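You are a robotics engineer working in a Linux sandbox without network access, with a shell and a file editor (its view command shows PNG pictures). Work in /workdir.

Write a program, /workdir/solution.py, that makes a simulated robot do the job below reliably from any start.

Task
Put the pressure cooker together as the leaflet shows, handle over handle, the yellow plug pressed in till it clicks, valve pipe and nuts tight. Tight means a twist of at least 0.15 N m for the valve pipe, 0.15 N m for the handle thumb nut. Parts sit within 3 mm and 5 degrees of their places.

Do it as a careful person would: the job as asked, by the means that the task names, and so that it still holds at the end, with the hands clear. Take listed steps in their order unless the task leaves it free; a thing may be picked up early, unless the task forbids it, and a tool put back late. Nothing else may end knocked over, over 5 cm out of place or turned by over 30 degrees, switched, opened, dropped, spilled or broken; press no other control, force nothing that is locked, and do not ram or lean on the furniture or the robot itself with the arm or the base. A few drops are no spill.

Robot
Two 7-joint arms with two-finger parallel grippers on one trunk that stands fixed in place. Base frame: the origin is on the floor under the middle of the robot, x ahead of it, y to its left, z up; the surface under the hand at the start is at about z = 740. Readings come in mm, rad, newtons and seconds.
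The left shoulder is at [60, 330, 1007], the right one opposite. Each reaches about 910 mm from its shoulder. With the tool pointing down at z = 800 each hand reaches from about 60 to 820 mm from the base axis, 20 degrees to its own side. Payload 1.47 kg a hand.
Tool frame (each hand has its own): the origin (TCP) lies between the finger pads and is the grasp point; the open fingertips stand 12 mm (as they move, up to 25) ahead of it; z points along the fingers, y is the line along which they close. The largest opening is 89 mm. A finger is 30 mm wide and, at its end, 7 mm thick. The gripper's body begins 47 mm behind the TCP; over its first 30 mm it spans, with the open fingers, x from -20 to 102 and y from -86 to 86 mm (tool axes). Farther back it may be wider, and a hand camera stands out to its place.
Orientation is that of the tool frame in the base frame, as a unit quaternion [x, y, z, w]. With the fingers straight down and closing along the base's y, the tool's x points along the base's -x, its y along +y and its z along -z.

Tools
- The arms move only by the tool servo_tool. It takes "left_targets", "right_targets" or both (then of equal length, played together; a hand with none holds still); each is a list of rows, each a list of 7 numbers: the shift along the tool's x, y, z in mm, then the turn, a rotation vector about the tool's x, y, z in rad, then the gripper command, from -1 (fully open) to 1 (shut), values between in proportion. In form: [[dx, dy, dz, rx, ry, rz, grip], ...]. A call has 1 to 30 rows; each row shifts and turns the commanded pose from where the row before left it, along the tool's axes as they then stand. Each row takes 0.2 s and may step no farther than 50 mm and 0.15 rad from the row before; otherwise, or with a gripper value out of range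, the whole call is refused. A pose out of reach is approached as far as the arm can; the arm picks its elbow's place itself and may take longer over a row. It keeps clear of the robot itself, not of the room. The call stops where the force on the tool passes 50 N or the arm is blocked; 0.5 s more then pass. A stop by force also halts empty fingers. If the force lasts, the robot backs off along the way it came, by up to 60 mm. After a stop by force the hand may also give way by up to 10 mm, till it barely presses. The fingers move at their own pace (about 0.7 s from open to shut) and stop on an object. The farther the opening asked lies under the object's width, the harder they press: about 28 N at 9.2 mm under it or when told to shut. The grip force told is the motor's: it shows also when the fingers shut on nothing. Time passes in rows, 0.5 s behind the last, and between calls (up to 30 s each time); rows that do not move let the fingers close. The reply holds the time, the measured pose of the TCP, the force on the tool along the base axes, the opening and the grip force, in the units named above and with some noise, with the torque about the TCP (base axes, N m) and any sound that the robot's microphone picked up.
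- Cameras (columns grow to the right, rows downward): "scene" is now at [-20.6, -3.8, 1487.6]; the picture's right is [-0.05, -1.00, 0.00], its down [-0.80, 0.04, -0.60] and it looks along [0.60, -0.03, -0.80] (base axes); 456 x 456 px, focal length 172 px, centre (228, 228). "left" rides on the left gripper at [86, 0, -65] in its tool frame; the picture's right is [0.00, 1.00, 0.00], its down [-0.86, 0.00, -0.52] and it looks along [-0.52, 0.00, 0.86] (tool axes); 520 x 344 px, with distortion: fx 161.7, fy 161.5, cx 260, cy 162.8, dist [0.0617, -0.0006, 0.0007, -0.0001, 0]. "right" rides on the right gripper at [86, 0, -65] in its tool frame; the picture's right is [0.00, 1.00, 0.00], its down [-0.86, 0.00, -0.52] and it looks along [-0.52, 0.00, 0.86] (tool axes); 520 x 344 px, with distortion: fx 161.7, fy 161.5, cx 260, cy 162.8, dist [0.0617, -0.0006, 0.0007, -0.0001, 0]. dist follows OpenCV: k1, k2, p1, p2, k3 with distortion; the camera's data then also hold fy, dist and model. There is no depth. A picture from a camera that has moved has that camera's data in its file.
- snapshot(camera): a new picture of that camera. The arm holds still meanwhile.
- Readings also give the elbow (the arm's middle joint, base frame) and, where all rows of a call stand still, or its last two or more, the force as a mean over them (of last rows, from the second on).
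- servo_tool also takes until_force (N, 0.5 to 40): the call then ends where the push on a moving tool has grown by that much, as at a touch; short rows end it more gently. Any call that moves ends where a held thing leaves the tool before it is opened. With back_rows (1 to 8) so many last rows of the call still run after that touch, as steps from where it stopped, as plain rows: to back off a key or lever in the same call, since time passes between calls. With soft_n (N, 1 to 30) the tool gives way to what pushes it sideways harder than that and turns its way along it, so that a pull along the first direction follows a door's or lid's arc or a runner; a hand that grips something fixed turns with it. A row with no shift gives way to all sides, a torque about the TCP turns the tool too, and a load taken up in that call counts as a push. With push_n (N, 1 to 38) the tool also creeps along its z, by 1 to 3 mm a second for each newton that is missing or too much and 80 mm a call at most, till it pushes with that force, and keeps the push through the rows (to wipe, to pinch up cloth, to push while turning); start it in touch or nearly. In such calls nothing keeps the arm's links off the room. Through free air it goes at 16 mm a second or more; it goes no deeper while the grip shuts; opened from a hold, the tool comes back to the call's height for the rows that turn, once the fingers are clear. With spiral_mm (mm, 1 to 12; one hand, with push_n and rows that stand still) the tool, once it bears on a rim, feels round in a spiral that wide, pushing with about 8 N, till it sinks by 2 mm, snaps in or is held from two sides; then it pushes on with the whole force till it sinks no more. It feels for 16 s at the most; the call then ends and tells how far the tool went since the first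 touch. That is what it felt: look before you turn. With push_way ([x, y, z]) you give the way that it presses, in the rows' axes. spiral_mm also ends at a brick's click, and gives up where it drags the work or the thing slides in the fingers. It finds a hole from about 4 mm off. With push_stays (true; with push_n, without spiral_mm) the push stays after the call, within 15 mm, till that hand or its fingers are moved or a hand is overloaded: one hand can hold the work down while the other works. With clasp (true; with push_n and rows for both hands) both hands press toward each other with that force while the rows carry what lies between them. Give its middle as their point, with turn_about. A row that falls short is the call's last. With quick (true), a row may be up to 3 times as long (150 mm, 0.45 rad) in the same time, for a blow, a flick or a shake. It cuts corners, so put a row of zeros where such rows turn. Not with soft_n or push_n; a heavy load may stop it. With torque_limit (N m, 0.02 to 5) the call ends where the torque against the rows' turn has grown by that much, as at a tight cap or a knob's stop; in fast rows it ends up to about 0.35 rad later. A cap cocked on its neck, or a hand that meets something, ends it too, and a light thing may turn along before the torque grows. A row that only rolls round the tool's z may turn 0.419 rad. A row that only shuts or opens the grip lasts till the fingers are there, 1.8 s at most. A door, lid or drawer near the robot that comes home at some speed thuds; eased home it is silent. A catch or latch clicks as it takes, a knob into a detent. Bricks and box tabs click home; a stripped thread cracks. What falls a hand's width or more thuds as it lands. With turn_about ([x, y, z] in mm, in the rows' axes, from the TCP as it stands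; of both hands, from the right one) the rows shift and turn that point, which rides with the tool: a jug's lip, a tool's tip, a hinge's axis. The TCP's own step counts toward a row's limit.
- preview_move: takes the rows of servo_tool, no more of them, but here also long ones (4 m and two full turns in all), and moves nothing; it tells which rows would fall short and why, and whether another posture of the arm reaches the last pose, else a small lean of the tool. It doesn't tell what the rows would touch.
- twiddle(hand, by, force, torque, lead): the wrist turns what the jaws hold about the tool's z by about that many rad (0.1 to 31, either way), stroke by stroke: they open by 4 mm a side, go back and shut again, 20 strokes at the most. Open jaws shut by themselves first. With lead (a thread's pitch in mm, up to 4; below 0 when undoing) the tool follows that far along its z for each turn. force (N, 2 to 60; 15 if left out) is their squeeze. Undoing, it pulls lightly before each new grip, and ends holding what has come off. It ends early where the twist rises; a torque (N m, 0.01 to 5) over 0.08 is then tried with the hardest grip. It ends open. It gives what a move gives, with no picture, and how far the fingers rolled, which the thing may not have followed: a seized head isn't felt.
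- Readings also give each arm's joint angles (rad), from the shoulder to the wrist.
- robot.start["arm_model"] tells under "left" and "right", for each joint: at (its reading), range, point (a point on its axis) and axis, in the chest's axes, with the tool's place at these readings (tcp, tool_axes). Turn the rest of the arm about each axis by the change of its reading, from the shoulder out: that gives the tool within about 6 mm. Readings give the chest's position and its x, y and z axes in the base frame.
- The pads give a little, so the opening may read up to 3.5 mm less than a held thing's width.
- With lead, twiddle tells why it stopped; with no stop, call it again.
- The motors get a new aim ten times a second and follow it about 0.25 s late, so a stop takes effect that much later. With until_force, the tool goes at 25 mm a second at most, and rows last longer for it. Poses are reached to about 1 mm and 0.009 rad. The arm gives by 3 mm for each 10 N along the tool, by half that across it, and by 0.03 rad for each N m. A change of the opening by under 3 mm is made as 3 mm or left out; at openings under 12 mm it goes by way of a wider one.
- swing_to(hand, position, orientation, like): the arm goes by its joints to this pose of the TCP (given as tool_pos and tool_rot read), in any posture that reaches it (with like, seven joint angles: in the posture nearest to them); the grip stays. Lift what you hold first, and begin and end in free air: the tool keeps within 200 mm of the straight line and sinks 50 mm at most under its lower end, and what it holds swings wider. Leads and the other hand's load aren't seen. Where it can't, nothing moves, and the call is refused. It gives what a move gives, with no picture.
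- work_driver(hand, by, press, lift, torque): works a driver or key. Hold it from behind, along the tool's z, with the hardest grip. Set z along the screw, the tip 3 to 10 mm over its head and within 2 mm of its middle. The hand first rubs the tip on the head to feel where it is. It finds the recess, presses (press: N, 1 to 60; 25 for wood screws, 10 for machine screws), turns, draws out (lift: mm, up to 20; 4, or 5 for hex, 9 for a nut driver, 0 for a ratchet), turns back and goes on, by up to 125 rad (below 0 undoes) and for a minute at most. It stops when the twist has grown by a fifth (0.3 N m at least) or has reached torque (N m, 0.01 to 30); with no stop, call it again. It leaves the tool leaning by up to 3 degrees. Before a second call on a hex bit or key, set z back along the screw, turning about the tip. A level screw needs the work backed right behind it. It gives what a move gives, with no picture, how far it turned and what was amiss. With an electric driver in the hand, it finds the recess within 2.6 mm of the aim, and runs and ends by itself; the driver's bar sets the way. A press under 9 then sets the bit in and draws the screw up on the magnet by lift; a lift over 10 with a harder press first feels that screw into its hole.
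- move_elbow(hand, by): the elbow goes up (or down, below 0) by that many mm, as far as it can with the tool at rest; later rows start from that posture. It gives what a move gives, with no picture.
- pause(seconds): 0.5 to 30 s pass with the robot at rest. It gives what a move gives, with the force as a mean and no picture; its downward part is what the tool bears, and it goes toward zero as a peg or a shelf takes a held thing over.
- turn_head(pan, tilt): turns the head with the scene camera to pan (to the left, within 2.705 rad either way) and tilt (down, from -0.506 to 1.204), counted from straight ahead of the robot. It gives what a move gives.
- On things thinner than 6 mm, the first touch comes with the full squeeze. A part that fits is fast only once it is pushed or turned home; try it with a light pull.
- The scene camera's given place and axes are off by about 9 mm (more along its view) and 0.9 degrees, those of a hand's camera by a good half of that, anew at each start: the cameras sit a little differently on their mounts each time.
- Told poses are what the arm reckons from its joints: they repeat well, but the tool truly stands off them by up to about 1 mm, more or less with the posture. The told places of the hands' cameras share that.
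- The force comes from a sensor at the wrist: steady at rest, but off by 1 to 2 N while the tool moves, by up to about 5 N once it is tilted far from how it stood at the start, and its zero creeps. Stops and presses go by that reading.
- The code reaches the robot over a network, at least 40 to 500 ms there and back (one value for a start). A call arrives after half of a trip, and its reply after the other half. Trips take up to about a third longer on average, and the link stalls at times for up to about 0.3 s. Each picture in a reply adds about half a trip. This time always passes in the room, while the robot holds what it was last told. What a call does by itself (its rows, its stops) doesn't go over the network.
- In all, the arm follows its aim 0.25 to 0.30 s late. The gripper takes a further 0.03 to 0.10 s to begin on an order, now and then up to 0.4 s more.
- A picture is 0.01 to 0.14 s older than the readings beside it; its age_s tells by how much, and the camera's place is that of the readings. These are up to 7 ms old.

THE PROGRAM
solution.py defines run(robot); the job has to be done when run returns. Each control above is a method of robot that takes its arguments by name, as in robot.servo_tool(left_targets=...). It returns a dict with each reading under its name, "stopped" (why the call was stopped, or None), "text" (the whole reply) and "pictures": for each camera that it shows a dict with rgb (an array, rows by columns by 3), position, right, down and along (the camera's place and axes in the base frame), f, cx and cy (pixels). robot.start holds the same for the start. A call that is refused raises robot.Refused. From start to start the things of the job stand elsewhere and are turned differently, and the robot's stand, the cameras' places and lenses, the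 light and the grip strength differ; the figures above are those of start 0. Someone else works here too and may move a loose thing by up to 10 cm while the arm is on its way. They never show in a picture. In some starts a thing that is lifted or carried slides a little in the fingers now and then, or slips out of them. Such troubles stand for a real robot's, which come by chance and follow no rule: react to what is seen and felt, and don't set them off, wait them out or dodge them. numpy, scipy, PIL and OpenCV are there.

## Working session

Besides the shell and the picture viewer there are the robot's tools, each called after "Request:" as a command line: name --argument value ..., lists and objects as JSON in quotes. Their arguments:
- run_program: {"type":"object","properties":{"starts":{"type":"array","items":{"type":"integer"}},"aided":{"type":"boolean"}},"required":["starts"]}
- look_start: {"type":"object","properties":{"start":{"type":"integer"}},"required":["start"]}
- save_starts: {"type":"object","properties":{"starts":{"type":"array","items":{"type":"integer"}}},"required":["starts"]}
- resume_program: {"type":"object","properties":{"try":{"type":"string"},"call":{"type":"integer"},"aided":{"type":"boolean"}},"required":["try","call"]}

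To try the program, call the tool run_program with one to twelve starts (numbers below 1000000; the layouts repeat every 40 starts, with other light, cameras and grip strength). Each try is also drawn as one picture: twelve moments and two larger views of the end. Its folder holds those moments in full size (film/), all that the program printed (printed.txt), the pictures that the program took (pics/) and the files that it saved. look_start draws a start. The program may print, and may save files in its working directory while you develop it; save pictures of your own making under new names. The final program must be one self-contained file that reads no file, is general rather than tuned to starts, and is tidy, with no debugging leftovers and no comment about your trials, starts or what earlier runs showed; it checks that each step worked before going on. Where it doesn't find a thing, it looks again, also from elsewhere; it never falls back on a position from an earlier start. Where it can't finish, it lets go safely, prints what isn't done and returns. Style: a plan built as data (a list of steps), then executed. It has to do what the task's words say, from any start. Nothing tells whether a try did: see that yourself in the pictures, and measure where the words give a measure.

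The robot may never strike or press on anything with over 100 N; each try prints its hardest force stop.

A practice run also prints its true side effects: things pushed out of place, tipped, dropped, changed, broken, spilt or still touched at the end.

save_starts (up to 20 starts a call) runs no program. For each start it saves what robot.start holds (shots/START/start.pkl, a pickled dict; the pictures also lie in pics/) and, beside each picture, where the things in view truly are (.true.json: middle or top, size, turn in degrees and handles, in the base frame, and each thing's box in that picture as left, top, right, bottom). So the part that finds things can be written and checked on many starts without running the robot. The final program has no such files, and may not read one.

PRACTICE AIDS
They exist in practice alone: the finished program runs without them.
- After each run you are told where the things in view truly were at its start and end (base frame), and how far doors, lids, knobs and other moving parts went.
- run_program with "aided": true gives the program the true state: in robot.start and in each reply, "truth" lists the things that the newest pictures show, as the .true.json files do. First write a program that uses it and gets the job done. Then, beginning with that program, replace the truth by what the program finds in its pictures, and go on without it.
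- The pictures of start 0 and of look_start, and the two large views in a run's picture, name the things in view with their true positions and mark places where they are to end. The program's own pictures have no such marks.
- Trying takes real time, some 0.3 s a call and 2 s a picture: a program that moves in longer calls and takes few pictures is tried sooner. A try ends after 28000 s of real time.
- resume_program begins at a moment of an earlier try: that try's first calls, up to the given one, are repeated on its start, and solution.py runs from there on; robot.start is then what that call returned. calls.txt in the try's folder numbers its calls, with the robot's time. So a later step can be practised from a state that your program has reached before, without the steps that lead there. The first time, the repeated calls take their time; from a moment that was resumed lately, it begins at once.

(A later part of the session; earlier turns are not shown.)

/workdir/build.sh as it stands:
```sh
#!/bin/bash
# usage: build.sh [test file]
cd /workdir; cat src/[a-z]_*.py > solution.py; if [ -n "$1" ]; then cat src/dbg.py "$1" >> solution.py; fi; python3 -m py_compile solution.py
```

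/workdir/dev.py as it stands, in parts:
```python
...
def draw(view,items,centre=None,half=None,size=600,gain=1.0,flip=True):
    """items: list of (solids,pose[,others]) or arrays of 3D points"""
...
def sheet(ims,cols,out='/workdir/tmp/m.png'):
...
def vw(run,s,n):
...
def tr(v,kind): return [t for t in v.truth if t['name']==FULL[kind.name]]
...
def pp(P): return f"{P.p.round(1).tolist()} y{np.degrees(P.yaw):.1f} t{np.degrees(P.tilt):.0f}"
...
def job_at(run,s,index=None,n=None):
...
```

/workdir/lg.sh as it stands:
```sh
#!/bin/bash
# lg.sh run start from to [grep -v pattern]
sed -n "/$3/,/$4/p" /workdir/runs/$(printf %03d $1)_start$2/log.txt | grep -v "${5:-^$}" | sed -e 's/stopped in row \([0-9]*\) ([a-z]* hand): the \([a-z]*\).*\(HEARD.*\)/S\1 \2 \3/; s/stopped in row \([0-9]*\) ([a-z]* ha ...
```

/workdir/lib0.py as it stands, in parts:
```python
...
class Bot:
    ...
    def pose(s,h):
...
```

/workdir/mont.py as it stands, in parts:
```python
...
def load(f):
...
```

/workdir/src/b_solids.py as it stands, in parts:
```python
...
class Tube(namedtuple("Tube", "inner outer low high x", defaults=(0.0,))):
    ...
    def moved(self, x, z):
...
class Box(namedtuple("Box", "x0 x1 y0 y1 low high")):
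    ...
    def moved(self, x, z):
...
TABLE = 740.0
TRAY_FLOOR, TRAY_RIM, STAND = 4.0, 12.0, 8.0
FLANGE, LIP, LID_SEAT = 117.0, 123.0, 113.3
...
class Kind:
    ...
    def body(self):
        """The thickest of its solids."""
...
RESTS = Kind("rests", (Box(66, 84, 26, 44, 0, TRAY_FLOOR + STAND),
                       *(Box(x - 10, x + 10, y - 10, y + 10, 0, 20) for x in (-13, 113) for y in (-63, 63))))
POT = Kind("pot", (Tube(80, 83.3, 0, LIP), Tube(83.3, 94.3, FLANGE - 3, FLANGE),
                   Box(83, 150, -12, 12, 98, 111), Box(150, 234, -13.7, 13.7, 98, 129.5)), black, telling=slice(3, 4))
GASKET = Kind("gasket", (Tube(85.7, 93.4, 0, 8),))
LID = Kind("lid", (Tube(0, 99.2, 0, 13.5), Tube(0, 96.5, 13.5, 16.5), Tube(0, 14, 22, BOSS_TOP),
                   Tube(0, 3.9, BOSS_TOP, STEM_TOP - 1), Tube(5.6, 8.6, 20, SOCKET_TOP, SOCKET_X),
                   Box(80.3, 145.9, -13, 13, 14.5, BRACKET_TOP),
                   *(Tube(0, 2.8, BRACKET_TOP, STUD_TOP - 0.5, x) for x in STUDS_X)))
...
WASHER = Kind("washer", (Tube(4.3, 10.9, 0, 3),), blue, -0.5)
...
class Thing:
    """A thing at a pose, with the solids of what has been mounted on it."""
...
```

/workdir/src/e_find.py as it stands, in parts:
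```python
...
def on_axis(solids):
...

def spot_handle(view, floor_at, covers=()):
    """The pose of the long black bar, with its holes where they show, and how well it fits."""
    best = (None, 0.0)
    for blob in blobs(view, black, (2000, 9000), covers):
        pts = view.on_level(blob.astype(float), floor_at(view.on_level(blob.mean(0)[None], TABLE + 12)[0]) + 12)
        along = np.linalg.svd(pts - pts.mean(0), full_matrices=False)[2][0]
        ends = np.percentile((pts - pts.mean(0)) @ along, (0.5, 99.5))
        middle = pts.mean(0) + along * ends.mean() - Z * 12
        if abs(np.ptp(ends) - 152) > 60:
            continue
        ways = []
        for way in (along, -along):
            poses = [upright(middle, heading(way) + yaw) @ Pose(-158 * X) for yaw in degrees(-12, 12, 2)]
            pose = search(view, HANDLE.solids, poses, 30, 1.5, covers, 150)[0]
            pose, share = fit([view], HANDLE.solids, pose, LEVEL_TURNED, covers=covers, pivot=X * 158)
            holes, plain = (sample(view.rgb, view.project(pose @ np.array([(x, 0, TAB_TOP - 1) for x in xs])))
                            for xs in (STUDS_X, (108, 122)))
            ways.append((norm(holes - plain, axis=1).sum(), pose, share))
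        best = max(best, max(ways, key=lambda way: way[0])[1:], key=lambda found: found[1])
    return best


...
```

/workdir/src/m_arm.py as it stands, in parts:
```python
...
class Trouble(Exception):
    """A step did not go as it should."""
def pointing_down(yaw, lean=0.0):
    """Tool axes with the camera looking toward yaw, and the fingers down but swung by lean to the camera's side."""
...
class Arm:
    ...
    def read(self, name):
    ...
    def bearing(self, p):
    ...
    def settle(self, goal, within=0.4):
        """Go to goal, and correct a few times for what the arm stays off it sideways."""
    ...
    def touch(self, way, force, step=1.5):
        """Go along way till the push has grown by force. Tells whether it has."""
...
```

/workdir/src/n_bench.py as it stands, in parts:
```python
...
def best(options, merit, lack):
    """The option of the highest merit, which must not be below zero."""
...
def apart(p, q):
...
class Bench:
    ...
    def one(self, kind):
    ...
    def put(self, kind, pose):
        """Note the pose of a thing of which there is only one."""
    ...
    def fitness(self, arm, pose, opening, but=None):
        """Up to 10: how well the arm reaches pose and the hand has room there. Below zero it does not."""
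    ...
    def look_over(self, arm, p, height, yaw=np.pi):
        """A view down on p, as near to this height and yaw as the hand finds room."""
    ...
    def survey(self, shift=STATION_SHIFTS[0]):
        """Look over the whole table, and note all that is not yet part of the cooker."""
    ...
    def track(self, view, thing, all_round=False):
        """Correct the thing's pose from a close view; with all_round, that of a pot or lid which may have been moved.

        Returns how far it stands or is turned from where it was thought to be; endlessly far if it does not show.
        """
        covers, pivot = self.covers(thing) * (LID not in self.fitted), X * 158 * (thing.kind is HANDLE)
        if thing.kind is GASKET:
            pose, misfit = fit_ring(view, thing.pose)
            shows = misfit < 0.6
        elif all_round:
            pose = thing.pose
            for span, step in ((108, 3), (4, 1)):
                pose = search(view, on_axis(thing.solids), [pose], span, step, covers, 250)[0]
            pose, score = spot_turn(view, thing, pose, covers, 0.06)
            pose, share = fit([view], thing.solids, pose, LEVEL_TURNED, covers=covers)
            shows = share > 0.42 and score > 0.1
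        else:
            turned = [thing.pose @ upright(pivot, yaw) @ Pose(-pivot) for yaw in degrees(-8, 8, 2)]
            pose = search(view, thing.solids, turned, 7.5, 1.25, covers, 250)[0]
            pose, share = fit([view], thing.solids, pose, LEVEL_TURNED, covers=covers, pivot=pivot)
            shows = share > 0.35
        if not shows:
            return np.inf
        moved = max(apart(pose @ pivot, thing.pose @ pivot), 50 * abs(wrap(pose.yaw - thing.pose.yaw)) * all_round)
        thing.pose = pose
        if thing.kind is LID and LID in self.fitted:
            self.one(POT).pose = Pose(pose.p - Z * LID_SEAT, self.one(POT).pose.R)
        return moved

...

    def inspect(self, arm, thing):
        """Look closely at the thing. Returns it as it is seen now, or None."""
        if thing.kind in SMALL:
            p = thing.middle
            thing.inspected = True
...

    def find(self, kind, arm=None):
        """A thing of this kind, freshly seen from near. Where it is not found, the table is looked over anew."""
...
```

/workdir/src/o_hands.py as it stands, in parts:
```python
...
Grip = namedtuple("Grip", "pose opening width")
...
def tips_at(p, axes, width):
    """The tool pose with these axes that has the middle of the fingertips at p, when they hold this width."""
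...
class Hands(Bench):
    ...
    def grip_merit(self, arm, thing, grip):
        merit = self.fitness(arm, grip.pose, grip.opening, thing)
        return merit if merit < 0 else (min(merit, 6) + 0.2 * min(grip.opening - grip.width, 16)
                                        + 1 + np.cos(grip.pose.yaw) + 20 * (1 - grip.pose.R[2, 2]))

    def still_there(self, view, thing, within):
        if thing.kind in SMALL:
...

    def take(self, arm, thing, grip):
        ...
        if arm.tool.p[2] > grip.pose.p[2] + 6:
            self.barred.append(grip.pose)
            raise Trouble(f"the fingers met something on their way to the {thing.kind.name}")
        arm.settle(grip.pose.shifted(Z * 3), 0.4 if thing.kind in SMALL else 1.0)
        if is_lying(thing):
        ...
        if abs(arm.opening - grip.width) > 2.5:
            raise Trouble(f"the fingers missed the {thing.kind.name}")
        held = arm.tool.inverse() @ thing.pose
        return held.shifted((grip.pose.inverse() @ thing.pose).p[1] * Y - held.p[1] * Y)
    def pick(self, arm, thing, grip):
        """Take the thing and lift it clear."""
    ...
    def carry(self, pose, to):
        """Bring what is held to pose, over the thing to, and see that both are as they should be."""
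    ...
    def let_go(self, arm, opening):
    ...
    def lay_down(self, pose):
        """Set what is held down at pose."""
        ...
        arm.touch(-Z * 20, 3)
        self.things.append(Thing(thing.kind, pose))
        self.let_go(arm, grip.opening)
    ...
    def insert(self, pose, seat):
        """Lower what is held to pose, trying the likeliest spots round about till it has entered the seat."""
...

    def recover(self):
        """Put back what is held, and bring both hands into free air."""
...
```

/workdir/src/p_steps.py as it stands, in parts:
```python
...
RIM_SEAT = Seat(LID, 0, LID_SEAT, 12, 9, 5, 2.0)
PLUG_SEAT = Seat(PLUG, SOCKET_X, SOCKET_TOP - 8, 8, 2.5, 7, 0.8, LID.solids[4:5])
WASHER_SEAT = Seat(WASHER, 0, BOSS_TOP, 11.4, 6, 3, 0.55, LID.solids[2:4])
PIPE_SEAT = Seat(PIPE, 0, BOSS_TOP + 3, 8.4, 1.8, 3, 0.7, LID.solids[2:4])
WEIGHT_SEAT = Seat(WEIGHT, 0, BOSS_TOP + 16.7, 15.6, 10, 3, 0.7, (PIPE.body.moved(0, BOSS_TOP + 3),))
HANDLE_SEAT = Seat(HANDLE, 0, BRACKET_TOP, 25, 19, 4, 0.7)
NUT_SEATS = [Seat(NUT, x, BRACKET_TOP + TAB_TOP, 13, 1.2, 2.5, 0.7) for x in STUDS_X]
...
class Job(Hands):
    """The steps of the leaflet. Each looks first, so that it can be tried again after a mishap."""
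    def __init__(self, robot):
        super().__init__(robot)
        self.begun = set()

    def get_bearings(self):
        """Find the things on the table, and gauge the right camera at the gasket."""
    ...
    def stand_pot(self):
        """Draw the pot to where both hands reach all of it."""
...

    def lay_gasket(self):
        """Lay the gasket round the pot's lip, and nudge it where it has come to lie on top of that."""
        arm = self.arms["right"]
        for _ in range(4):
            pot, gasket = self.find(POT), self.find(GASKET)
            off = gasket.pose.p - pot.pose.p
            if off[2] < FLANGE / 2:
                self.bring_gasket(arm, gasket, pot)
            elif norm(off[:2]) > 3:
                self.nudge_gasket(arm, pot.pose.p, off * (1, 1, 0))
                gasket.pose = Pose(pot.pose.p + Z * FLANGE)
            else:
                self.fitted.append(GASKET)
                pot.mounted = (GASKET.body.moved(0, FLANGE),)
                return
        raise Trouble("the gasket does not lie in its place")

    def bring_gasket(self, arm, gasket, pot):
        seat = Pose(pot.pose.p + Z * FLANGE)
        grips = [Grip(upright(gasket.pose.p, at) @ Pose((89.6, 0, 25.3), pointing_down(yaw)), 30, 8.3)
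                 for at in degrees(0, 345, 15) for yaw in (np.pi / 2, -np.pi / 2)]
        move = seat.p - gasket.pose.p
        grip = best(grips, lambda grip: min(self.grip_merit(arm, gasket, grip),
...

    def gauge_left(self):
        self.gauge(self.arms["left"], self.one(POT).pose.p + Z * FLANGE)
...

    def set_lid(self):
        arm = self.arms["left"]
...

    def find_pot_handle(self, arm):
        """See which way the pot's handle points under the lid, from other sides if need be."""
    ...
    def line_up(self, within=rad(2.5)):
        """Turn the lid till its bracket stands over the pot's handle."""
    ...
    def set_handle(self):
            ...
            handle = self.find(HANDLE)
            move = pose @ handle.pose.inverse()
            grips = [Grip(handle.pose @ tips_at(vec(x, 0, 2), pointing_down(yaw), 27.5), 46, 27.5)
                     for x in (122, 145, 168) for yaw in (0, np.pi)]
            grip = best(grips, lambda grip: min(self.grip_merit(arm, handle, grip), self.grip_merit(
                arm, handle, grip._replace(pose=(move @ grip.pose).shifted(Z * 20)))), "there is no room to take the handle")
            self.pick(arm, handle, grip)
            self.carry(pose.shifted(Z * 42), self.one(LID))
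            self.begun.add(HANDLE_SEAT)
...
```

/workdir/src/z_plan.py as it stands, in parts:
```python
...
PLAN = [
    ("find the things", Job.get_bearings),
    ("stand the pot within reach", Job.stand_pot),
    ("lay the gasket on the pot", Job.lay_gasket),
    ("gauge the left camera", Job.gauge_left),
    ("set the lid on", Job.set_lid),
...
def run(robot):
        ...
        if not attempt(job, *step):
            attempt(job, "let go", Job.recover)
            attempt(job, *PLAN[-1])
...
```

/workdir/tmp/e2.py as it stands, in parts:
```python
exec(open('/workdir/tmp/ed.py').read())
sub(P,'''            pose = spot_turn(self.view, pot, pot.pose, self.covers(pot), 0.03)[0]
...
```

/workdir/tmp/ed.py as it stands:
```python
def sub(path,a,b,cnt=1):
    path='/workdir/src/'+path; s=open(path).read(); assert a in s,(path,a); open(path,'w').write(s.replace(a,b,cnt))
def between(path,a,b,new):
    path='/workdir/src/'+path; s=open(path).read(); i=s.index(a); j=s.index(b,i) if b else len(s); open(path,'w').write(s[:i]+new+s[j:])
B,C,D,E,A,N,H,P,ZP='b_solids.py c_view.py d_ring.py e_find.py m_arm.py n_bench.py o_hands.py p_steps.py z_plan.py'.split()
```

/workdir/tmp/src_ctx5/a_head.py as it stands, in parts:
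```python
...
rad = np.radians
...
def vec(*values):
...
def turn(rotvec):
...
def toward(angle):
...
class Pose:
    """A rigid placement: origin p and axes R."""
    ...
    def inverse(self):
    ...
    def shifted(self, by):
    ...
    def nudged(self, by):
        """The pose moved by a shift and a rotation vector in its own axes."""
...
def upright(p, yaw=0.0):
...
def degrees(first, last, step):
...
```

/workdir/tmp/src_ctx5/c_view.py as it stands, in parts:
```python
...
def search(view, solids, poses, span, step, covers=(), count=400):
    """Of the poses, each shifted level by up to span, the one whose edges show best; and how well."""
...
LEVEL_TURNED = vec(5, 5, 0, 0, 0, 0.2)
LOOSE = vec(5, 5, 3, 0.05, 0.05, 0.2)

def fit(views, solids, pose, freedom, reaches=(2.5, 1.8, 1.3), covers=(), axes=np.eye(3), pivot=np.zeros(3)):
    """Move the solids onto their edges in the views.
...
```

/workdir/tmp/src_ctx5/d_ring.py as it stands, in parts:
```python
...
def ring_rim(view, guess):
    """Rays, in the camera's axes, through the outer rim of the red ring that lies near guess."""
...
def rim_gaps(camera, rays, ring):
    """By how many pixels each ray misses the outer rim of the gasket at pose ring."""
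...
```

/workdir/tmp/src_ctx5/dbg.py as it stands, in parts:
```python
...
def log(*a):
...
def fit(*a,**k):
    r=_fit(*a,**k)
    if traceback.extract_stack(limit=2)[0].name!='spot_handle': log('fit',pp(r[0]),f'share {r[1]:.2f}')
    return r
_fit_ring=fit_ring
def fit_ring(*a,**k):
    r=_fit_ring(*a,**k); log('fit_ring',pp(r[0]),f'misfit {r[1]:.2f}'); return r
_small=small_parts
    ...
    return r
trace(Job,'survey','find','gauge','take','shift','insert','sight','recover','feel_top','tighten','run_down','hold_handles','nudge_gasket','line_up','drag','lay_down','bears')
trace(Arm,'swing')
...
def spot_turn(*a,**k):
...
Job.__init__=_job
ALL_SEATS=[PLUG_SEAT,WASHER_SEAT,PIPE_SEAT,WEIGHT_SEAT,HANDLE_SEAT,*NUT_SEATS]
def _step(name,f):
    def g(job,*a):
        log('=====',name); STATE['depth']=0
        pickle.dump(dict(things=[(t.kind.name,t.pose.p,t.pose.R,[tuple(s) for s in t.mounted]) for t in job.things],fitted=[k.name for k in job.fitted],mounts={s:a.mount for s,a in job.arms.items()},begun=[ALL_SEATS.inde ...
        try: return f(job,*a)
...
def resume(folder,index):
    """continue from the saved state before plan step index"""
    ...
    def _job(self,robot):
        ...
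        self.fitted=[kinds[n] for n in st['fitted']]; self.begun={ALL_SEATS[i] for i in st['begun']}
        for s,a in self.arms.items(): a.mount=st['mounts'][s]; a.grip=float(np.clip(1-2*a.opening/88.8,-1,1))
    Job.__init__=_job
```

```bash
cd /workdir && cat > tmp/q6.py <<'E'
import sys,re,time; sys.path.insert(0,'/workdir')
from dev import *
FREE=vec(8,8,6,.12,.12,.2)
def tilted(views,lid):
    starts=[lid.pose]+[lid.pose@Pose(Z*8,turn(toward(a)*.16)) for a in degrees(0,300,60)]
    fits=[fit(views,lid.solids,search(views[0],lid.solids,[s],9,1.5,(),200)[0],FREE,(4,2.5,1.8,1.3)) for s in starts]
    return max(fits,key=lambda f:f[1]),fits[0]
def go(r,s,ns):
    for n in ns:
        v=vw(r,s,n); j=job_at(r,s,n=n); lid=j.one(LID); m=j.track(v,lid,True); t0=time.time()
        (p,sh),(p0,s0)=tilted([v],lid); T=tr(v,LID)
        print(r,s,n,v.p['where'][-2],f'moved {m:.1f} |',pp(p),f'{np.degrees(p.tilt):.1f} {sh:.2f} | z {p0.p[2]:.1f} t {np.degrees(p0.tilt):.1f} {s0:.2f}',T and (T[0]['centre'],T[0]['tilt']),f'{time.time()-t0:.0f}s')
def looks(r,s,after):
    L=open(f'runs/{r:03d}_start{s}/log.txt').read().split(after,1)[1].split('\n')
    return [int(re.search(r'#(\d+)',l)[1]) for i,l in enumerate(L[:-1]) if 'look #' in l and 'spot_turn' in L[i+1]]
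go(37,1,looks(37,1,'> tighten')[:4]); go(37,17,looks(37,17,'> tighten')[:4]); go(35,2,looks(35,2,'> tighten')[:5])
for s in (4,9,16): go(37,s,looks(37,s,'< tighten')[:3])
E
python3 tmp/q6.py
```

```text
37 1 49 look_across moved 0.4 | [541.2, -17.4, 853.2] y121.1 t1 0.5 0.79 | z 853.2 t 0.5 0.79 ([529.0, 2.0, 877.0], 0) 1s
37 1 50 look_across moved 1.9 | [538.7, -16.2, 857.0] y121.3 t6 6.0 0.71 | z 854.6 t 2.0 0.64 ([529.0, 4.0, 881.0], 6) 1s
37 1 51 look_across moved 8.2 | [540.4, -17.5, 859.2] y128.6 t7 6.8 0.64 | z 855.1 t 0.6 0.59 ([529.0, 4.0, 881.0], 6) 1s
37 1 53 look_across moved 2.4 | [535.7, -17.5, 855.3] y127.3 t1 1.3 0.63 | z 855.3 t 1.3 0.63 ([529.0, 6.0, 881.0], 6) 1s
37 17 56 look_across moved 1.0 | [540.8, -20.5, 853.1] y120.4 t1 0.8 0.61 | z 853.1 t 0.8 0.61 ([530.0, 0.0, 877.0], 0) 1s
37 17 57 look_across moved 2.1 | [537.7, -19.4, 856.6] y120.1 t6 5.5 0.66 | z 855.2 t 2.3 0.51 ([529.0, 2.0, 880.0], 5) 1s
37 17 58 look_across moved inf | [538.2, -19.4, 856.9] y119.4 t5 5.4 0.69 | z 856.9 t 5.4 0.69 ([529.0, 2.0, 880.0], 5) 1s
37 17 59 look_across moved inf | [538.3, -19.6, 856.6] y119.4 t5 5.4 0.69 | z 856.6 t 5.4 0.69 ([529.0, 2.0, 880.0], 5) 1s
35 2 53 look_across moved 0.3 | [566.3, -17.2, 853.1] y121.4 t0 0.1 0.83 | z 853.1 t 0.1 0.83 ([554.0, 3.0, 877.0], 0) 1s
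35 2 54 look_across moved 15.7 | [575.6, -12.5, 857.7] y127.8 t9 8.7 0.56 | z 857.5 t 1.6 0.50 ([556.0, 3.0, 880.0], 12) 0s
35 2 55 look_across moved 23.5 | [567.5, -20.3, 858.9] y126.1 t8 8.2 0.56 | z 852.9 t 0.6 0.53 ([556.0, 3.0, 880.0], 12) 1s
35 2 56 look_across moved inf | [563.0, -24.2, 861.0] y127.7 t9 9.3 0.50 | z 853.7 t 0.7 0.46 ([556.0, 3.0, 880.0], 12) 1s
35 2 57 look_across moved 2.4 | [560.7, -19.5, 862.7] y125.3 t9 9.0 0.55 | z 854.9 t 4.2 0.54 ([556.0, 3.0, 880.0], 12) 1s
37 4 52 look_across moved 0.6 | [569.5, -19.8, 853.8] y119.5 t0 0.3 0.73 | z 853.8 t 0.3 0.73 ([557.0, 1.0, 877.0], 0) 0s
37 4 53 look_across moved 0.7 | [570.0, -19.7, 854.4] y119.3 t0 0.4 0.83 | z 854.4 t 0.4 0.83 ([557.0, 1.0, 877.0], 0) 1s
37 4 54 look_across moved 0.6 | [569.4, -19.9, 853.4] y119.4 t0 0.2 0.82 | z 853.4 t 0.2 0.82 ([557.0, 1.0, 877.0], 0) 1s
37 9 69 look_across moved 0.4 | [540.7, -17.7, 853.3] y121.9 t1 0.7 0.64 | z 853.3 t 0.7 0.64 ([529.0, 2.0, 877.0], 0) 1s
37 9 70 look_across moved 0.3 | [541.0, -16.9, 854.6] y121.9 t0 0.2 0.68 | z 854.6 t 0.2 0.68 ([529.0, 2.0, 877.0], 0) 1s
37 9 71 look_across moved 0.5 | [540.9, -18.0, 853.6] y121.9 t1 0.5 0.68 | z 853.6 t 0.5 0.68 ([529.0, 2.0, 877.0], 0) 1s
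37 16 49 look_across moved 0.4 | [560.8, -19.4, 853.5] y120.8 t0 0.4 0.75 | z 853.5 t 0.4 0.75 ([549.0, 1.0, 877.0], 0) 1s
37 16 50 look_across moved 0.7 | [561.2, -19.6, 853.9] y120.7 t0 0.1 0.86 | z 853.9 t 0.1 0.86 ([549.0, 1.0, 877.0], 0) 1s
37 16 51 look_across moved 0.7 | [560.8, -19.3, 853.2] y120.7 t0 0.4 0.88 | z 853.2 t 0.4 0.88 ([549.0, 1.0, 877.0], 0) 1s
```

```bash
cd /workdir && cat > tmp/e3.py <<'E'
exec(open('/workdir/tmp/ed.py').read())
sub(E,'''def spot_handle(''','''def spot_tilt(views, lid):
    """The pose of a lid that may lie askew near where it was, and the share of its edges that show there."""
    rim, level = on_axis(lid.solids), upright(lid.pose.p, lid.pose.yaw)
    starts = [level] + [level @ Pose(Z * 40 * tilt, turn(toward(way) * tilt))
                        for tilt in (0.1, 0.2, 0.3) for way in degrees(0, 315, 45)]
    fits = [fit(views, rim, search(views[0], rim, [start], 45, 3, count=120)[0], LOOSE * (np.arange(6) < 5), (4, 2.5, 1.5))
            for start in starts]
    pose = max(fits, key=lambda found: found[1])[0]
    pose = max((spot_turn(view, lid, pose, bias=0.06) for view in views), key=lambda found: found[1])[0]
    return fit(views, lid.solids, pose, LOOSE)


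def spot_handle(''')
sub(C,'LOOSE = vec(5, 5, 3, 0.05, 0.05, 0.2)','LOOSE = vec(8, 8, 6, 0.12, 0.12, 0.2)')
sub(H,'''        merit = self.fitness(arm, grip.pose, grip.opening, thing)
        return''','''        on_stand = thing.kind is WASHER and thing.pose.p[2] > TABLE + TRAY_FLOOR + 1
        if on_stand and abs(np.sin(2 * (grip.pose.yaw - self.one(RESTS).pose.yaw))) > 0.28:
            return -1  # the fingers would ride up on the stand's corners
        merit = self.fitness(arm, grip.pose, grip.opening, thing)
        if merit > 0 and not on_stand:
            merit = min(merit, self.fitness(arm, grip.pose, grip.width, thing) + 1)
        return''')
sub(H,'''            raise Trouble(f"the fingers missed the {thing.kind.name}")
''','''            self.barred.append(grip.pose)
            raise Trouble(f"the fingers missed the {thing.kind.name}")
''')
between(P,'    def set_lid(self):','    def find_pot_handle','''    def pick_lid(self, arm, lid, goal):
        """Take the lid by its boss, so that it can be set down at goal."""
        move = goal @ lid.pose.inverse()
        grips = [Grip(lid.pose @ tips_at(Z * 23, pointing_down(yaw), 27.9), 56, 27.9) for yaw in degrees(0, 345, 15)]
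        self.pick(arm, lid, best(grips, lambda grip: min(
            self.grip_merit(arm, lid, grip), self.grip_merit(arm, lid, grip._replace(pose=move @ grip.pose))),
            "there is no room to take the lid"))

    def set_lid(self):
        arm = self.arms["left"]
        pot = self.find(POT, arm)
        lid = self.find(LID, arm)
        seat, self.lid_home = pot.pose.shifted(Z * LID_SEAT), lid.pose
        self.pick_lid(arm, lid, seat)
        self.carry(seat.shifted(Z * 36), pot)
        self.insert(seat, RIM_SEAT)
        self.let_go(arm, 56)
        self.things.append(Thing(LID, seat, lid.mounted))
        self.fitted.append(LID)
        self.begun.add(RIM_SEAT)

    def lid_is_askew(self):
        """Look at the lid from three sides. Tells whether it rides on the pot's lip."""
        arm, lid = self.arms["left"], self.one(LID)
        p = lid.pose.p + Z * 15
        pose, share = spot_tilt([self.look_over(arm, p, 190, arm.bearing(p) + np.pi + side) for side in (0, -2, 2)], lid)
        if share < 0.35 or (pose.tilt < rad(2.5) and pose.p[2] < TABLE + LID_SEAT + 2.5):
            return False
        lid.pose = pose
        return True

    def mend_lid(self):
        """Where the lid has come askew, lift it off, put pot and gasket right, and set it on again."""
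        if LID in self.fitted and self.lid_is_askew():
            arm, lid = self.arms["left"], self.one(LID)
            home = upright(self.lid_home.p, lid.pose.yaw)
            self.pick_lid(arm, lid, home)
            self.fitted = [kind for kind in self.fitted if kind not in (GASKET, LID)]
            self.one(POT).mounted = ()
            self.lay_down(home)
        if GASKET not in self.fitted:
            self.survey()
            self.stand_pot()
            self.lay_gasket()
        if LID not in self.fitted:
            self.set_lid()
            self.line_up()

    def recover(self):
        """Back off after a mishap, and see that it has not upset the lid."""
        self.back_off()
        if RIM_SEAT in self.begun:
            self.mend_lid()

''')
sub(P,'''        self.begun = set()
''','''        self.begun = set()
        self.lid_home = None
''')
sub(H,'    def recover(self):','    def back_off(self):')
sub(H,'self.things.append(Thing(thing.kind, pose))','self.things.append(Thing(thing.kind, pose, thing.mounted))')
sub(ZP,'Job.recover)','Job.back_off)')
sub('dbg.py',"'lay_down','bears')","'lay_down','bears','lid_is_askew','mend_lid','back_off')")
sub('dbg.py',"ALL_SEATS=[PLUG_SEAT,WASHER_SEAT,PIPE_SEAT,WEIGHT_SEAT,HANDLE_SEAT,*NUT_SEATS]","ALL_SEATS=[PLUG_SEAT,WASHER_SEAT,PIPE_SEAT,WEIGHT_SEAT,HANDLE_SEAT,*NUT_SEATS,RIM_SEAT]")
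sub('dbg.py',"name!='spot_handle'","name not in('spot_handle','<listcomp>')")
sub('dbg.py',"        for s,a in self.arms.items(): a.mount","        if LID in self.fitted: self.begun.add(RIM_SEAT); self.lid_home=next(Pose(p,R) for n,p,R,m in pickle.load(open(f'/workdir/runs/{folder}/state_4.pkl','rb'))['things'] if n=='lid')\n        for s,a in self.arms.items(): a.mount")
E
python3 tmp/e3.py; cat > tmp/t4.py <<'E'

resume('037_start1',9)
_i2=Job.__init__
def _j2(self,robot): _i2(self,robot); self.begun.add(PIPE_SEAT)
Job.__init__=_j2
PLAN[:]=[('mend',Job.recover),*PLAN[:2],PLAN[-1]]
E
sed -i 's/\[s\[0\] for s in PLAN\].index(name)+/[s[0] for s in PLAN].index(name)+/' src/dbg.py; ./build.sh tmp/t4.py; grep -n "LOOSE" src/*.py | cut -c1-80
```

```text
src/c_view.py:144:LOOSE = vec(8, 8, 6, 0.12, 0.12, 0.2)
src/e_find.py:138:    fits = [fit(views, rim, search(views[0], rim, [start], 45,
src/e_find.py:142:    return fit(views, lid.solids, pose, LOOSE)
```

Request:
resume_program --try "037_start1" --call 270 --aided true

```text
start 1: the program ran to its end; ended at 1039 s after 360 calls; force stops 0; side effects: none; picture: runs/042_start1/film.png
truly, at the start (base frame, mm): small pressure cooker pot middle [727.0, -32.0, 805.0], turned -91.0 degrees; lid gasket middle [660.0, -343.0, 756.0], turned -89.0 degrees; small pressure cooker lid middle [657.0, 342.0, 767.0], turned -177.0 degrees; valve washer middle [685.0, -308.0, 753.0], turned -89.0 degrees; valve weight middle [620.0, -344.0, 757.0], turned -89.0 degrees; lid handle middle [505.0, 334.0, 753.0], turned -87.0 degrees; safety plug middle [498.0, -317.0, 752.0], turned 70.0 degrees; valve pipe middle [681.0, -378.0, 759.0], turned -89.0 degrees; handle thumb nut middle [482.0, -182.0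, 748.0], turned -134.0 degrees; handle thumb nut middle [530.0, -443.0, 752.0], turned -147.0 degrees
truly, at the end (base frame, mm): small pressure cooker pot middle [505.0, 41.0, 805.0], turned 120.0 degrees; lid gasket middle [560.0, -7.0, 863.0], turned -78.0 degrees; small pressure cooker lid middle [669.0, 363.0, 767.0], turned 121.0 degrees; valve weight middle [621.0, -344.0, 757.0], turned -89.0 degrees; lid handle middle [505.0, 334.0, 753.0], turned -87.0 degrees; safety plug middle [707.0, 300.0, 775.0], turned -136.0 degrees; valve pipe middle [681.0, 343.0, 798.0], turned 46.0 degrees; handle thumb nut middle [482.0, -182.0, 748.0], turned -134.0 degrees; handle thumb nut middle [531.0, -443.0, 752.0], turned -147.0 degrees; beige tray middle [611.0, -344.0, 746.0], turned -89.0 degrees; brown tray middle [630.0, 341.0, 746.0], turned -87.0 degrees; yellow t-shirt middle [711.0, -601.0, 762.0], its own corners (two of the hem, then the upper outer ends) [[661.0, -624.0, 743.0], [716.0, -595.0, 742.0], [744.0, -662.0, 741.0], [668.0, -486.0, 741.0]], the middle of its top edge [757.0, -565.0, 742.0], 22% lying open
mend: the gasket was not found
mend: the gasket was not found
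mend: the gasket was not found
mend: the gasket was not found
mend: the gasket was not found
mend: the gasket was not found
Not done: mend; screw the valve pipe tight; turn the lid back over the pot's handle
```

```bash
cd /workdir && W=160 ./lg.sh 42 1 "> recover" "! find" "coverage\|spot_turn\|small\| fit \[" | head -50; python3 - <<'E'
from dev import *
L=open('runs/042_start1/log.txt').read().split('> find gasket',1)[1]
import re
n=int(re.search(r'look #(\d+)',L)[1]); v=vw(42,1,n); print(n,tr(v,GASKET),tr(v,POT))
v2=vw(42,1,n-1)
sheet([draw(v,[],centre=vec(545,-15,860),half=120,size=500),draw(v2,[],centre=vec(545,-15,860),half=120,size=500)],2)
E
```

```text
 442.4 > recover
 442.4 > back_off
 443.9 . right  [ 541.4 -17.6 1034.8] F [ 0.2 0. -0.5] Tz 0.0 w 30.8 
 443.9 > mend_lid
 443.9 > lid_is_askew
 450.8 . left  [481.1 18.7 991.8] F [-0.5 -0.4 -0.6] Tz 0.0 w 60.0 
 450.8 look #1 left [481.1,18.7,991.8] y-36.5 t180 w 60.0 | pipe[544,-15,910]y46t6
 455.0 look #2 left [594.4,13.6,991.6] y-150.9 t180 w 60.0 | washer[543,-15,894]y-90t6 pipe[544,-15,910]y46t6
 461.9 look #3 left [523.2,-85.9,991.2] y78.4 t180 w 60.0 | plug[568,-58,886]y-136t6 pipe[544,-15,910]y46t6
 461.9 < lid_is_askew True
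 461.9 > take left lid [538.9,-16.1,856.9] y120.6 t5 ([543.1,-15.3,904.3] y0.6 t175,56,27.90)
 466.0 . left  [523. -85.6 991.5] F [-0.2 -0.6 -0.5] Tz 0.01 w 55.9 
 469.7 look #4 left [543.4,-15.5,935.7] y0.5 t175 w 55.9 | lid[529,4,881]y121t6 washer[543,-15,894]y-90t6 plug[568,-58,886]y-136t6 pipe[544,-15,910]y46t6
 471.9 . left {uf: 5} [543. -15.3 906.5] F [-0.2 -0.7 -0.3] Tz 0.0 w 55.9 
 473.8 . left {uf: 4} [543. -15.1 904.5] F [-0.3 -0.8 -0.4] Tz 0.0 w 55.9 
 475.1 . left  [543. -15.1 904.5] F [-0.4 -0.5 -0.3] Tz -0.01 w 27.6 
 475.1 < take [0.3,0.0,47.8] y-120.1 t180
 476.3 > lay_down [681.0,343.0,744.0] y120.6 t0
 483.8 . left {uf: 3} [680.9 342.4 792.1] F [-0.3 -0.7 -2. ] Tz 0.02 w 27.6 S13 force
 485.1 . left  [680.9 342.5 792.2] F [-0.2 -0.6 -0.4] Tz 0.0 w 55.9 
 486.1 > survey
 488.3 look #5 left [560.5,329.7,1028.9] y-0.1 t160 w 55.9 | 
 491.1 . right  [ 560.1 -320.9 1029.3] F [0.1 0.3 0. ] Tz -0.01 w 30.8 
 491.1 look #6 right [560.1,-320.9,1029.3] y0.1 t160 w 30.8 | 
 493.2 . left  [ 400. 450.9 1020.9] F [ 0. -0.8 -0.5] Tz 0.02 w 55.9 
 495.8 . right  [ 578.6 -0.5 1058.3] F [-0.1 0.6 -0.3] Tz -0.01 w 30.8 
 495.8 look #7 right [578.6,-0.5,1058.3] y0.2 t160 w 30.8 | 
 495.8 > find pot
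 501.1 look #8 right [439.4,25.2,997.9] y7.7 t180 w 30.8 | 
 501.1 < find pot [515.3,-21.5,740.0] y97.6 t0
 501.1 > drag pot [515.3,-21.5,740.0] y97.6 t0 [..] [540.0,-20.0,740.0] y120.0 t0
 501.1 > take right pot [515.3,-21.5,740.0] y97.6 t0 ([490.8,161.9,868.0] y97.6 t180,60,27.50)
 503.2 . right  [439.7 25.3 998. ] F [ 0.1 0. -0.1] Tz 0.01 w 59.6 
 507.3 look #9 right [490.4,161.6,900.6] y97.7 t180 w 59.6 | 
 510.3 . right {uf: 5} [490.1 162.5 871.3] F [0.2 0.1 0. ] Tz 0.01 w 59.6 
 512.2 . right {uf: 4} [491.3 161.5 867.9] F [ 0.3 0. -0.2] Tz 0.01 w 59.6 
 513.5 . right  [491.2 161.6 868. ] F [-0.2 0.1 -0.1] Tz -0.13 w 28.1 
 513.5 < take [-184.9,0.0,127.7] y-0.1 t180
 517.2 . right  [448.3 139.9 868.3] F [0.3 0.1 0.1] Tz 0.01 w 59.6 
 518.2 > find pot
 521.5 look #10 right [454.9,-5.5,997.0] y29.7 t180 w 59.6 | 
 521.5 < find pot [540.7,-19.5,740.0] y119.9 t0
 521.5 > find pot
 523.1 look #11 right [455.0,-5.1,997.0] y29.8 t180 w 59.6 | 
 523.1 < find pot [540.7,-19.1,740.0] y119.8 t0
 523.1 > find gasket
 525.5 look #12 right [467.2,-18.8,985.2] y0.1 t180 w 59.6 | 
 525.5 fit_ring [550.7,-10.9,857.0] y0.0 t0 misfit 0.81
 526.6 look #13 right [467.2,-18.8,985.2] y0.2 t180 w 59.6 | 
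 526.6 fit_ring [552.5,-9.5,857.0] y0.0 t0 misfit 0.67
12 [{'name': 'lid gasket', 'centre': [560.0, -7.0, 863.0], 'size': [187.0, 187.0, 8.0], 'yaw': -78.0, 'tilt': 9, 'foot_top_z': [841.0, 886.0]}] [{'name': 'small pressure cooker pot', 'centre': [505.0, 41.0, 805.0], 'size': [330.0, 189.0, 130.0], 'yaw': 120.0, 'tilt': 0, 'foot_top_z': [740.0, 870.0]}]
```

View /workdir/tmp/m.png

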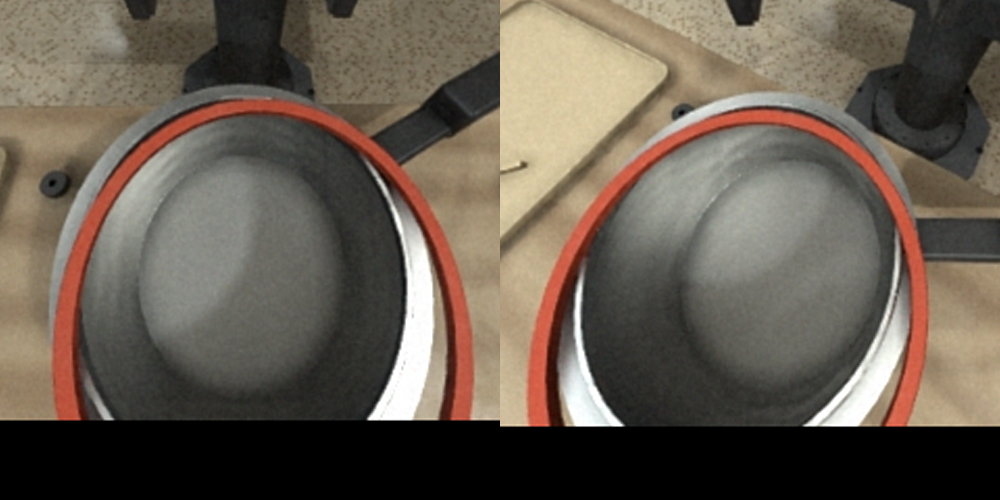

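```bash
cd /workdir && cat > tmp/e4.py <<'E'
exec(open('/workdir/tmp/ed.py').read())
between(D,'def fit_ring(',None,'''def fit_ring(views, guess, tilting):
    """The gasket's pose near the pose guess, and its misfit in pixels."""
    rims = [ring_rim(view, guess.p) for view in views]
    if min(map(len, rims)) < 30:
        return guess, np.inf
    freedom = vec(20, 20, 10, 0.2, 0.2, 0) if tilting else vec(20, 20, 0, 0, 0, 0)

    def gaps(x):
        return np.concatenate([rim_gaps(view.camera, rim, guess.nudged(x * freedom)) for view, rim in zip(views, rims)])

    x = np.zeros(6)
    for width in (3, 0.3):
        x = least_squares(lambda x: np.r_[gaps(x), 0.2 * x], x, loss="cauchy", f_scale=width).x
    return guess.nudged(x * freedom), float(np.median(np.abs(gaps(x))))

''')
sub(N,'pose, misfit = fit_ring(view, thing.pose)','pose, misfit = fit_ring([view], thing.pose, False)')
sub(N,'''        if thing.kind is GASKET:
            view = self.look_over(arm, thing.middle, 190)
''','''        if thing.kind is GASKET and thing.pose.p[2] > TABLE + FLANGE / 2:
            pose, misfit = fit_ring(self.look_round(arm, thing.middle), thing.pose, True)
            thing.pose = pose if misfit < 0.6 else thing.pose
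            return thing if misfit < 0.6 else None
        if thing.kind is GASKET:
            view = self.look_over(arm, thing.middle, 190)
''')
sub(N,'''    def inspect(self, arm, thing):''','''    def look_round(self, arm, p):
        """Views down on p from three sides."""
        return [self.look_over(arm, p, 190, arm.bearing(p) + np.pi + side) for side in (2, -2, 0)]

    def inspect(self, arm, thing):''')
between(P,'    def lay_gasket(self):','    def gauge_left','''    def lay_gasket(self):
        """Lay the gasket round the pot's lip, and again if it has come to lie askew."""
        arm = self.arms["right"]
        for _ in range(4):
            pot, gasket = self.find(POT), self.find(GASKET)
            seat = Pose(pot.pose.p + Z * FLANGE)
            if apart(gasket.pose.p, seat.p) < 3.5 and abs(gasket.pose.p[2] - seat.p[2]) < 2 and gasket.pose.tilt < rad(1.5):
                self.fitted.append(GASKET)
                pot.mounted = (GASKET.body.moved(0, FLANGE),)
                return
            move = seat.shifted(Z * 20) @ gasket.pose.inverse()
            grips = [Grip(gasket.pose @ upright(Z * z, at) @ tips_at(X * 89.6, pointing_down(yaw), 8.3), 30, 8.3)
                     for z in (0.5, 2.5) for at in degrees(0, 345, 15) for yaw in (np.pi / 2, -np.pi / 2)]
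            self.pick(arm, gasket, self.grip_for(arm, gasket, grips, move))
            self.carry(seat.shifted(Z * 35), pot)
            arm.settle(seat.shifted(Z * 12) @ self.load.held.inverse())
            arm.touch(-Z * 14, 3)
            self.let_go(arm, 20)
            self.put(GASKET, seat)
        raise Trouble("the gasket does not lie in its place")

''')
between(P,'        move = goal @ lid.pose.inverse()','    def set_lid','''        grips = [Grip(lid.pose @ tips_at(Z * 23, pointing_down(yaw), 27.9), 56, 27.9) for yaw in degrees(0, 345, 15)]
        self.pick(arm, lid, self.grip_for(arm, lid, grips, goal @ lid.pose.inverse()))

''')
between(P,'            move = pose @ handle.pose.inverse()','            self.carry(pose.shifted(Z * 42)','''            grips = [Grip(handle.pose @ tips_at(vec(x, 0, 2), pointing_down(yaw), 27.5), 46, 27.5)
                     for x in (122, 145, 168) for yaw in (0, np.pi)]
            self.pick(arm, handle, self.grip_for(arm, handle, grips, pose.shifted(Z * 20) @ handle.pose.inverse()))
''')
sub(P,'''        p = lid.pose.p + Z * 15
        pose, share = spot_tilt([self.look_over(arm, p, 190, arm.bearing(p) + np.pi + side) for side in (0, -2, 2)], lid)
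''','''        pose, share = spot_tilt(self.look_round(arm, lid.pose.p + Z * 15), lid)
''')
sub(E,'search(views[0], rim, [start], 45','search(views[-1], rim, [start], 45')
sub(H,'''    def still_there(''','''    def grip_for(self, arm, thing, grips, move):
        """The grip that has most room both where the thing lies and where the move takes it."""
        def merit(grip):
            there = self.fitness(arm, move @ grip.pose, grip.opening, thing)
            return min(self.grip_merit(arm, thing, grip), 2 * there) + 0.01 * there

        return best(grips, merit, f"there is no room to take the {thing.kind.name}")

    def still_there(''')
E
python3 tmp/e4.py; sed -i "s/log('fit_ring',pp(r\[0\]),/log('fit_ring',pp(r[0]),f'{np.degrees(r[0].tilt):.1f}',/" src/dbg.py; ./build.sh tmp/t4.py
```

```text
(no output)
```

Request:
resume_program --try "037_start1" --call 270 --aided true

```text
start 1: the program ran to its end; ended at 689 s after 151 calls; force stops 0; side effects: none; picture: runs/043_start1/film.png
truly, at the start (base frame, mm): small pressure cooker pot middle [727.0, -32.0, 805.0], turned -91.0 degrees; lid gasket middle [660.0, -343.0, 756.0], turned -89.0 degrees; small pressure cooker lid middle [657.0, 342.0, 767.0], turned -177.0 degrees; valve washer middle [685.0, -308.0, 753.0], turned -89.0 degrees; valve weight middle [620.0, -344.0, 757.0], turned -89.0 degrees; lid handle middle [505.0, 334.0, 753.0], turned -87.0 degrees; safety plug middle [498.0, -317.0, 752.0], turned 70.0 degrees; valve pipe middle [681.0, -378.0, 759.0], turned -89.0 degrees; handle thumb nut middle [482.0, -182.0, 748.0], turned -134.0 degrees; handle thumb nut middle [530.0, -443.0, 752.0], turned -147.0 degrees
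truly, at the end (base frame, mm): small pressure cooker pot middle [504.0, 40.0, 805.0], turned 120.0 degrees; small pressure cooker lid middle [526.0, 0.0, 877.0], turned 119.0 degrees; valve washer middle [537.0, -20.0, 890.0], turned -92.0 degrees; valve weight middle [621.0, -344.0, 757.0], turned -89.0 degrees; lid handle middle [505.0, 334.0, 753.0], turned -87.0 degrees; safety plug middle [562.0, -64.0, 884.0], turned -138.0 degrees; valve pipe middle [537.0, -20.0, 907.0], turned 37.0 degrees; handle thumb nut middle [482.0, -182.0, 748.0], turned -134.0 degrees; handle thumb nut middle [531.0, -443.0, 752.0], turned -147.0 degrees; beige tray middle [611.0, -344.0, 746.0], turned -89.0 degrees; brown tray middle [630.0, 341.0, 746.0], turned -87.0 degrees; yellow t-shirt middle [711.0, -601.0, 762.0], its own corners (two of the hem, then the upper outer ends) [[661.0, -624.0, 743.0], [716.0, -595.0, 742.0], [744.0, -662.0, 741.0], [668.0, -486.0, 741.0]], the middle of its top edge [757.0, -565.0, 742.0], 22% lying open
The pressure cooker is put together.
```

```bash
cd /workdir && W=150 ./lg.sh 43 1 "> find gasket" "===== take the" "coverage\|spot_turn\|small\| fit \[\|look #\|^ *[0-9.]* *\. " | head -50; grep -A12 "> tighten" runs/043_start1/log.txt | tail -1;  W=110 ./lg.sh 43 1 "> run_down" "< tighten" "fit\|spot\|sight\|look"
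```

```text
 525.8 > find gasket
 538.7 fit_ring [557.6,-9.7,859.9] y-0.3 t8 8.4 misfit 0.16
 538.7 < find gasket [557.6,-9.7,859.9] y-0.3 t8
 538.7 > take right gasket [557.6,-9.7,859.9] y-0.3 t8 ([483.7,37.2,891.6] y60.3 t172,30,8.30)
 542.0 fit_ring [557.6,-9.0,859.8] y-0.3 t8 8.4 misfit 0.17
 547.3 < take [-0.0,89.6,24.8] y60.2 t180
 557.2 > find pot
 558.8 < find pot [536.4,-18.7,740.0] y119.0 t0
 558.8 > find gasket
 571.4 fit_ring [538.7,-20.6,857.8] y0.0 t0 0.4 misfit 0.11
 571.4 < find gasket [538.7,-20.6,857.8] y0.0 t0
 571.4 > find pot left
 578.2 < find pot [537.8,-21.1,740.0] y119.2 t0
 578.2 > find lid left
 582.4 < find lid [682.0,341.9,744.0] y120.6 t0
 582.4 > take left lid [682.0,341.9,744.0] y120.6 t0 ([682.0,341.9,791.6] y-59.4 t180,56,27.90)
 593.5 < take [-0.4,0.0,47.3] y-179.8 t180
 598.0 > insert [537.8,-21.1,853.3] y119.2 t0 seat lid
 606.5 < insert -0.30
 608.6 > line_up
 608.6 > find lid right
 616.3 < find lid [537.4,-20.4,853.3] y119.5 t0
 616.3 ===== screw the valve pipe tight
 616.3 > line_up 0.10
 616.3 > find lid right
 618.9 < find lid [537.5,-20.6,853.3] y119.5 t0
 618.9 > run_down seat valve pipe 8
 618.9 > sight right seat valve pipe
 621.1 < sight [537.7,-20.6,891.9] y119.6 t0
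 633.5 < run_down True
 633.5 > tighten seat valve pipe (125,5,0.35)
 633.5 > sight right seat valve pipe
 637.5 < sight [537.4,-20.3,891.9] y119.6 t0
 641.0 > hold_handles 125 5 0.35
 671.6 < tighten True
 671.6 > sight right seat valve pipe
 675.1 < sight [537.2,-20.3,891.9] y119.2 t0
 675.1 > feel_top [537.2,-20.3,891.9] y119.2 t0 valve pipe
 682.1 < feel_top 0.80
 684.2 ===== turn the lid back over the pots handle
 684.2 > find lid right
 685.6 < find lid [537.1,-20.6,853.3] y119.2 t0
 685.6 ===== take the hands away
 658.4   . right {} [537.1 -20.1 920.1] F [-0.2  0.3  0.2] Tz -0.01 w 22.1  
 618.9 > run_down seat valve pipe 8
 622.8 . right  [479.1 -54.9 969.5] F [ 0.2 0.1 -0.1] Tz 0.01 w 30.4 
 630.6 . right  [538. -20.9 919.5] F [ 0. 0.2 -0.1] Tz 0.01 w 21.6 
 631.6 . right {tl: 0.08,push_n: 8} [538.3 -21.1 919.5] F [0.4 0.2 0.2] Tz -0.05 w 21.6 S2 torque
 632.6 . right  [538.3 -21.1 919.4] F [ 0.2 0.1 -0.3] Tz 0.01 w 30.8 
 633.5 < run_down True
 633.5 > tighten seat valve pipe (125,5,0.35)
 641.0 > hold_handles 125 5 0.35
 643.1 . left  [ 401.5 450.7 1020.5] F [-0.6 -0.6 -0.5] Tz 0.01 w 88.8 
 650.8 . left {uf: 6} [472.2 95.4 881.2] F [-0.7 -0.2 0.3] Tz 0.05 w 88.8 
 652.3 . left  [471.8 95.1 881.3] F [-1. -0.1 0.6] Tz 0.02 w 26.0 
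 653.2 . right  [537.4 -20.8 920.6] F [ 0.1 -0.1 -0.2] Tz 0.01 w 30.8 
 658.4 . right  [537.1 -20.1 920.1] F [-0.2 0.3 0.2] Tz -0.01 w 22.1 
 659.3 . right  [536.9 -20.1 920.1] F [ 0.1 -0.4 -0.1] Tz 0.15 w 22.1 
 660.1 . right  [536.6 -20. 920.1] F [ 0. 0.3 -0.1] Tz 0.14 w 22.1 
 661.0 . right  [537.1 -20.5 920.1] F [-0.2 0.2 -0.1] Tz 0.1 w 21.6 
 661.9 . right  [536.9 -20.4 920.1] F [-0.3 0.2 -0.2] Tz 0.15 w 21.6 
 662.7 . right  [536.6 -20.4 920.1] F [-0.7 -0.4 -0.1] Tz 0.23 w 21.6 
 663.8 . right  [537.9 -20.4 920.1] F [0.1 0.1 0. ] Tz 0.0 w 30.8 
 665.1 . left  [471.3 95.4 881.3] F [-0.4 -0.2 0. ] Tz 0.03 w 60.5 
 671.6 . right  [537.1 -19.9 955.3] F [0.1 0.2 0. ] Tz 0.01 w 30.8 
 671.6 < tighten True
```

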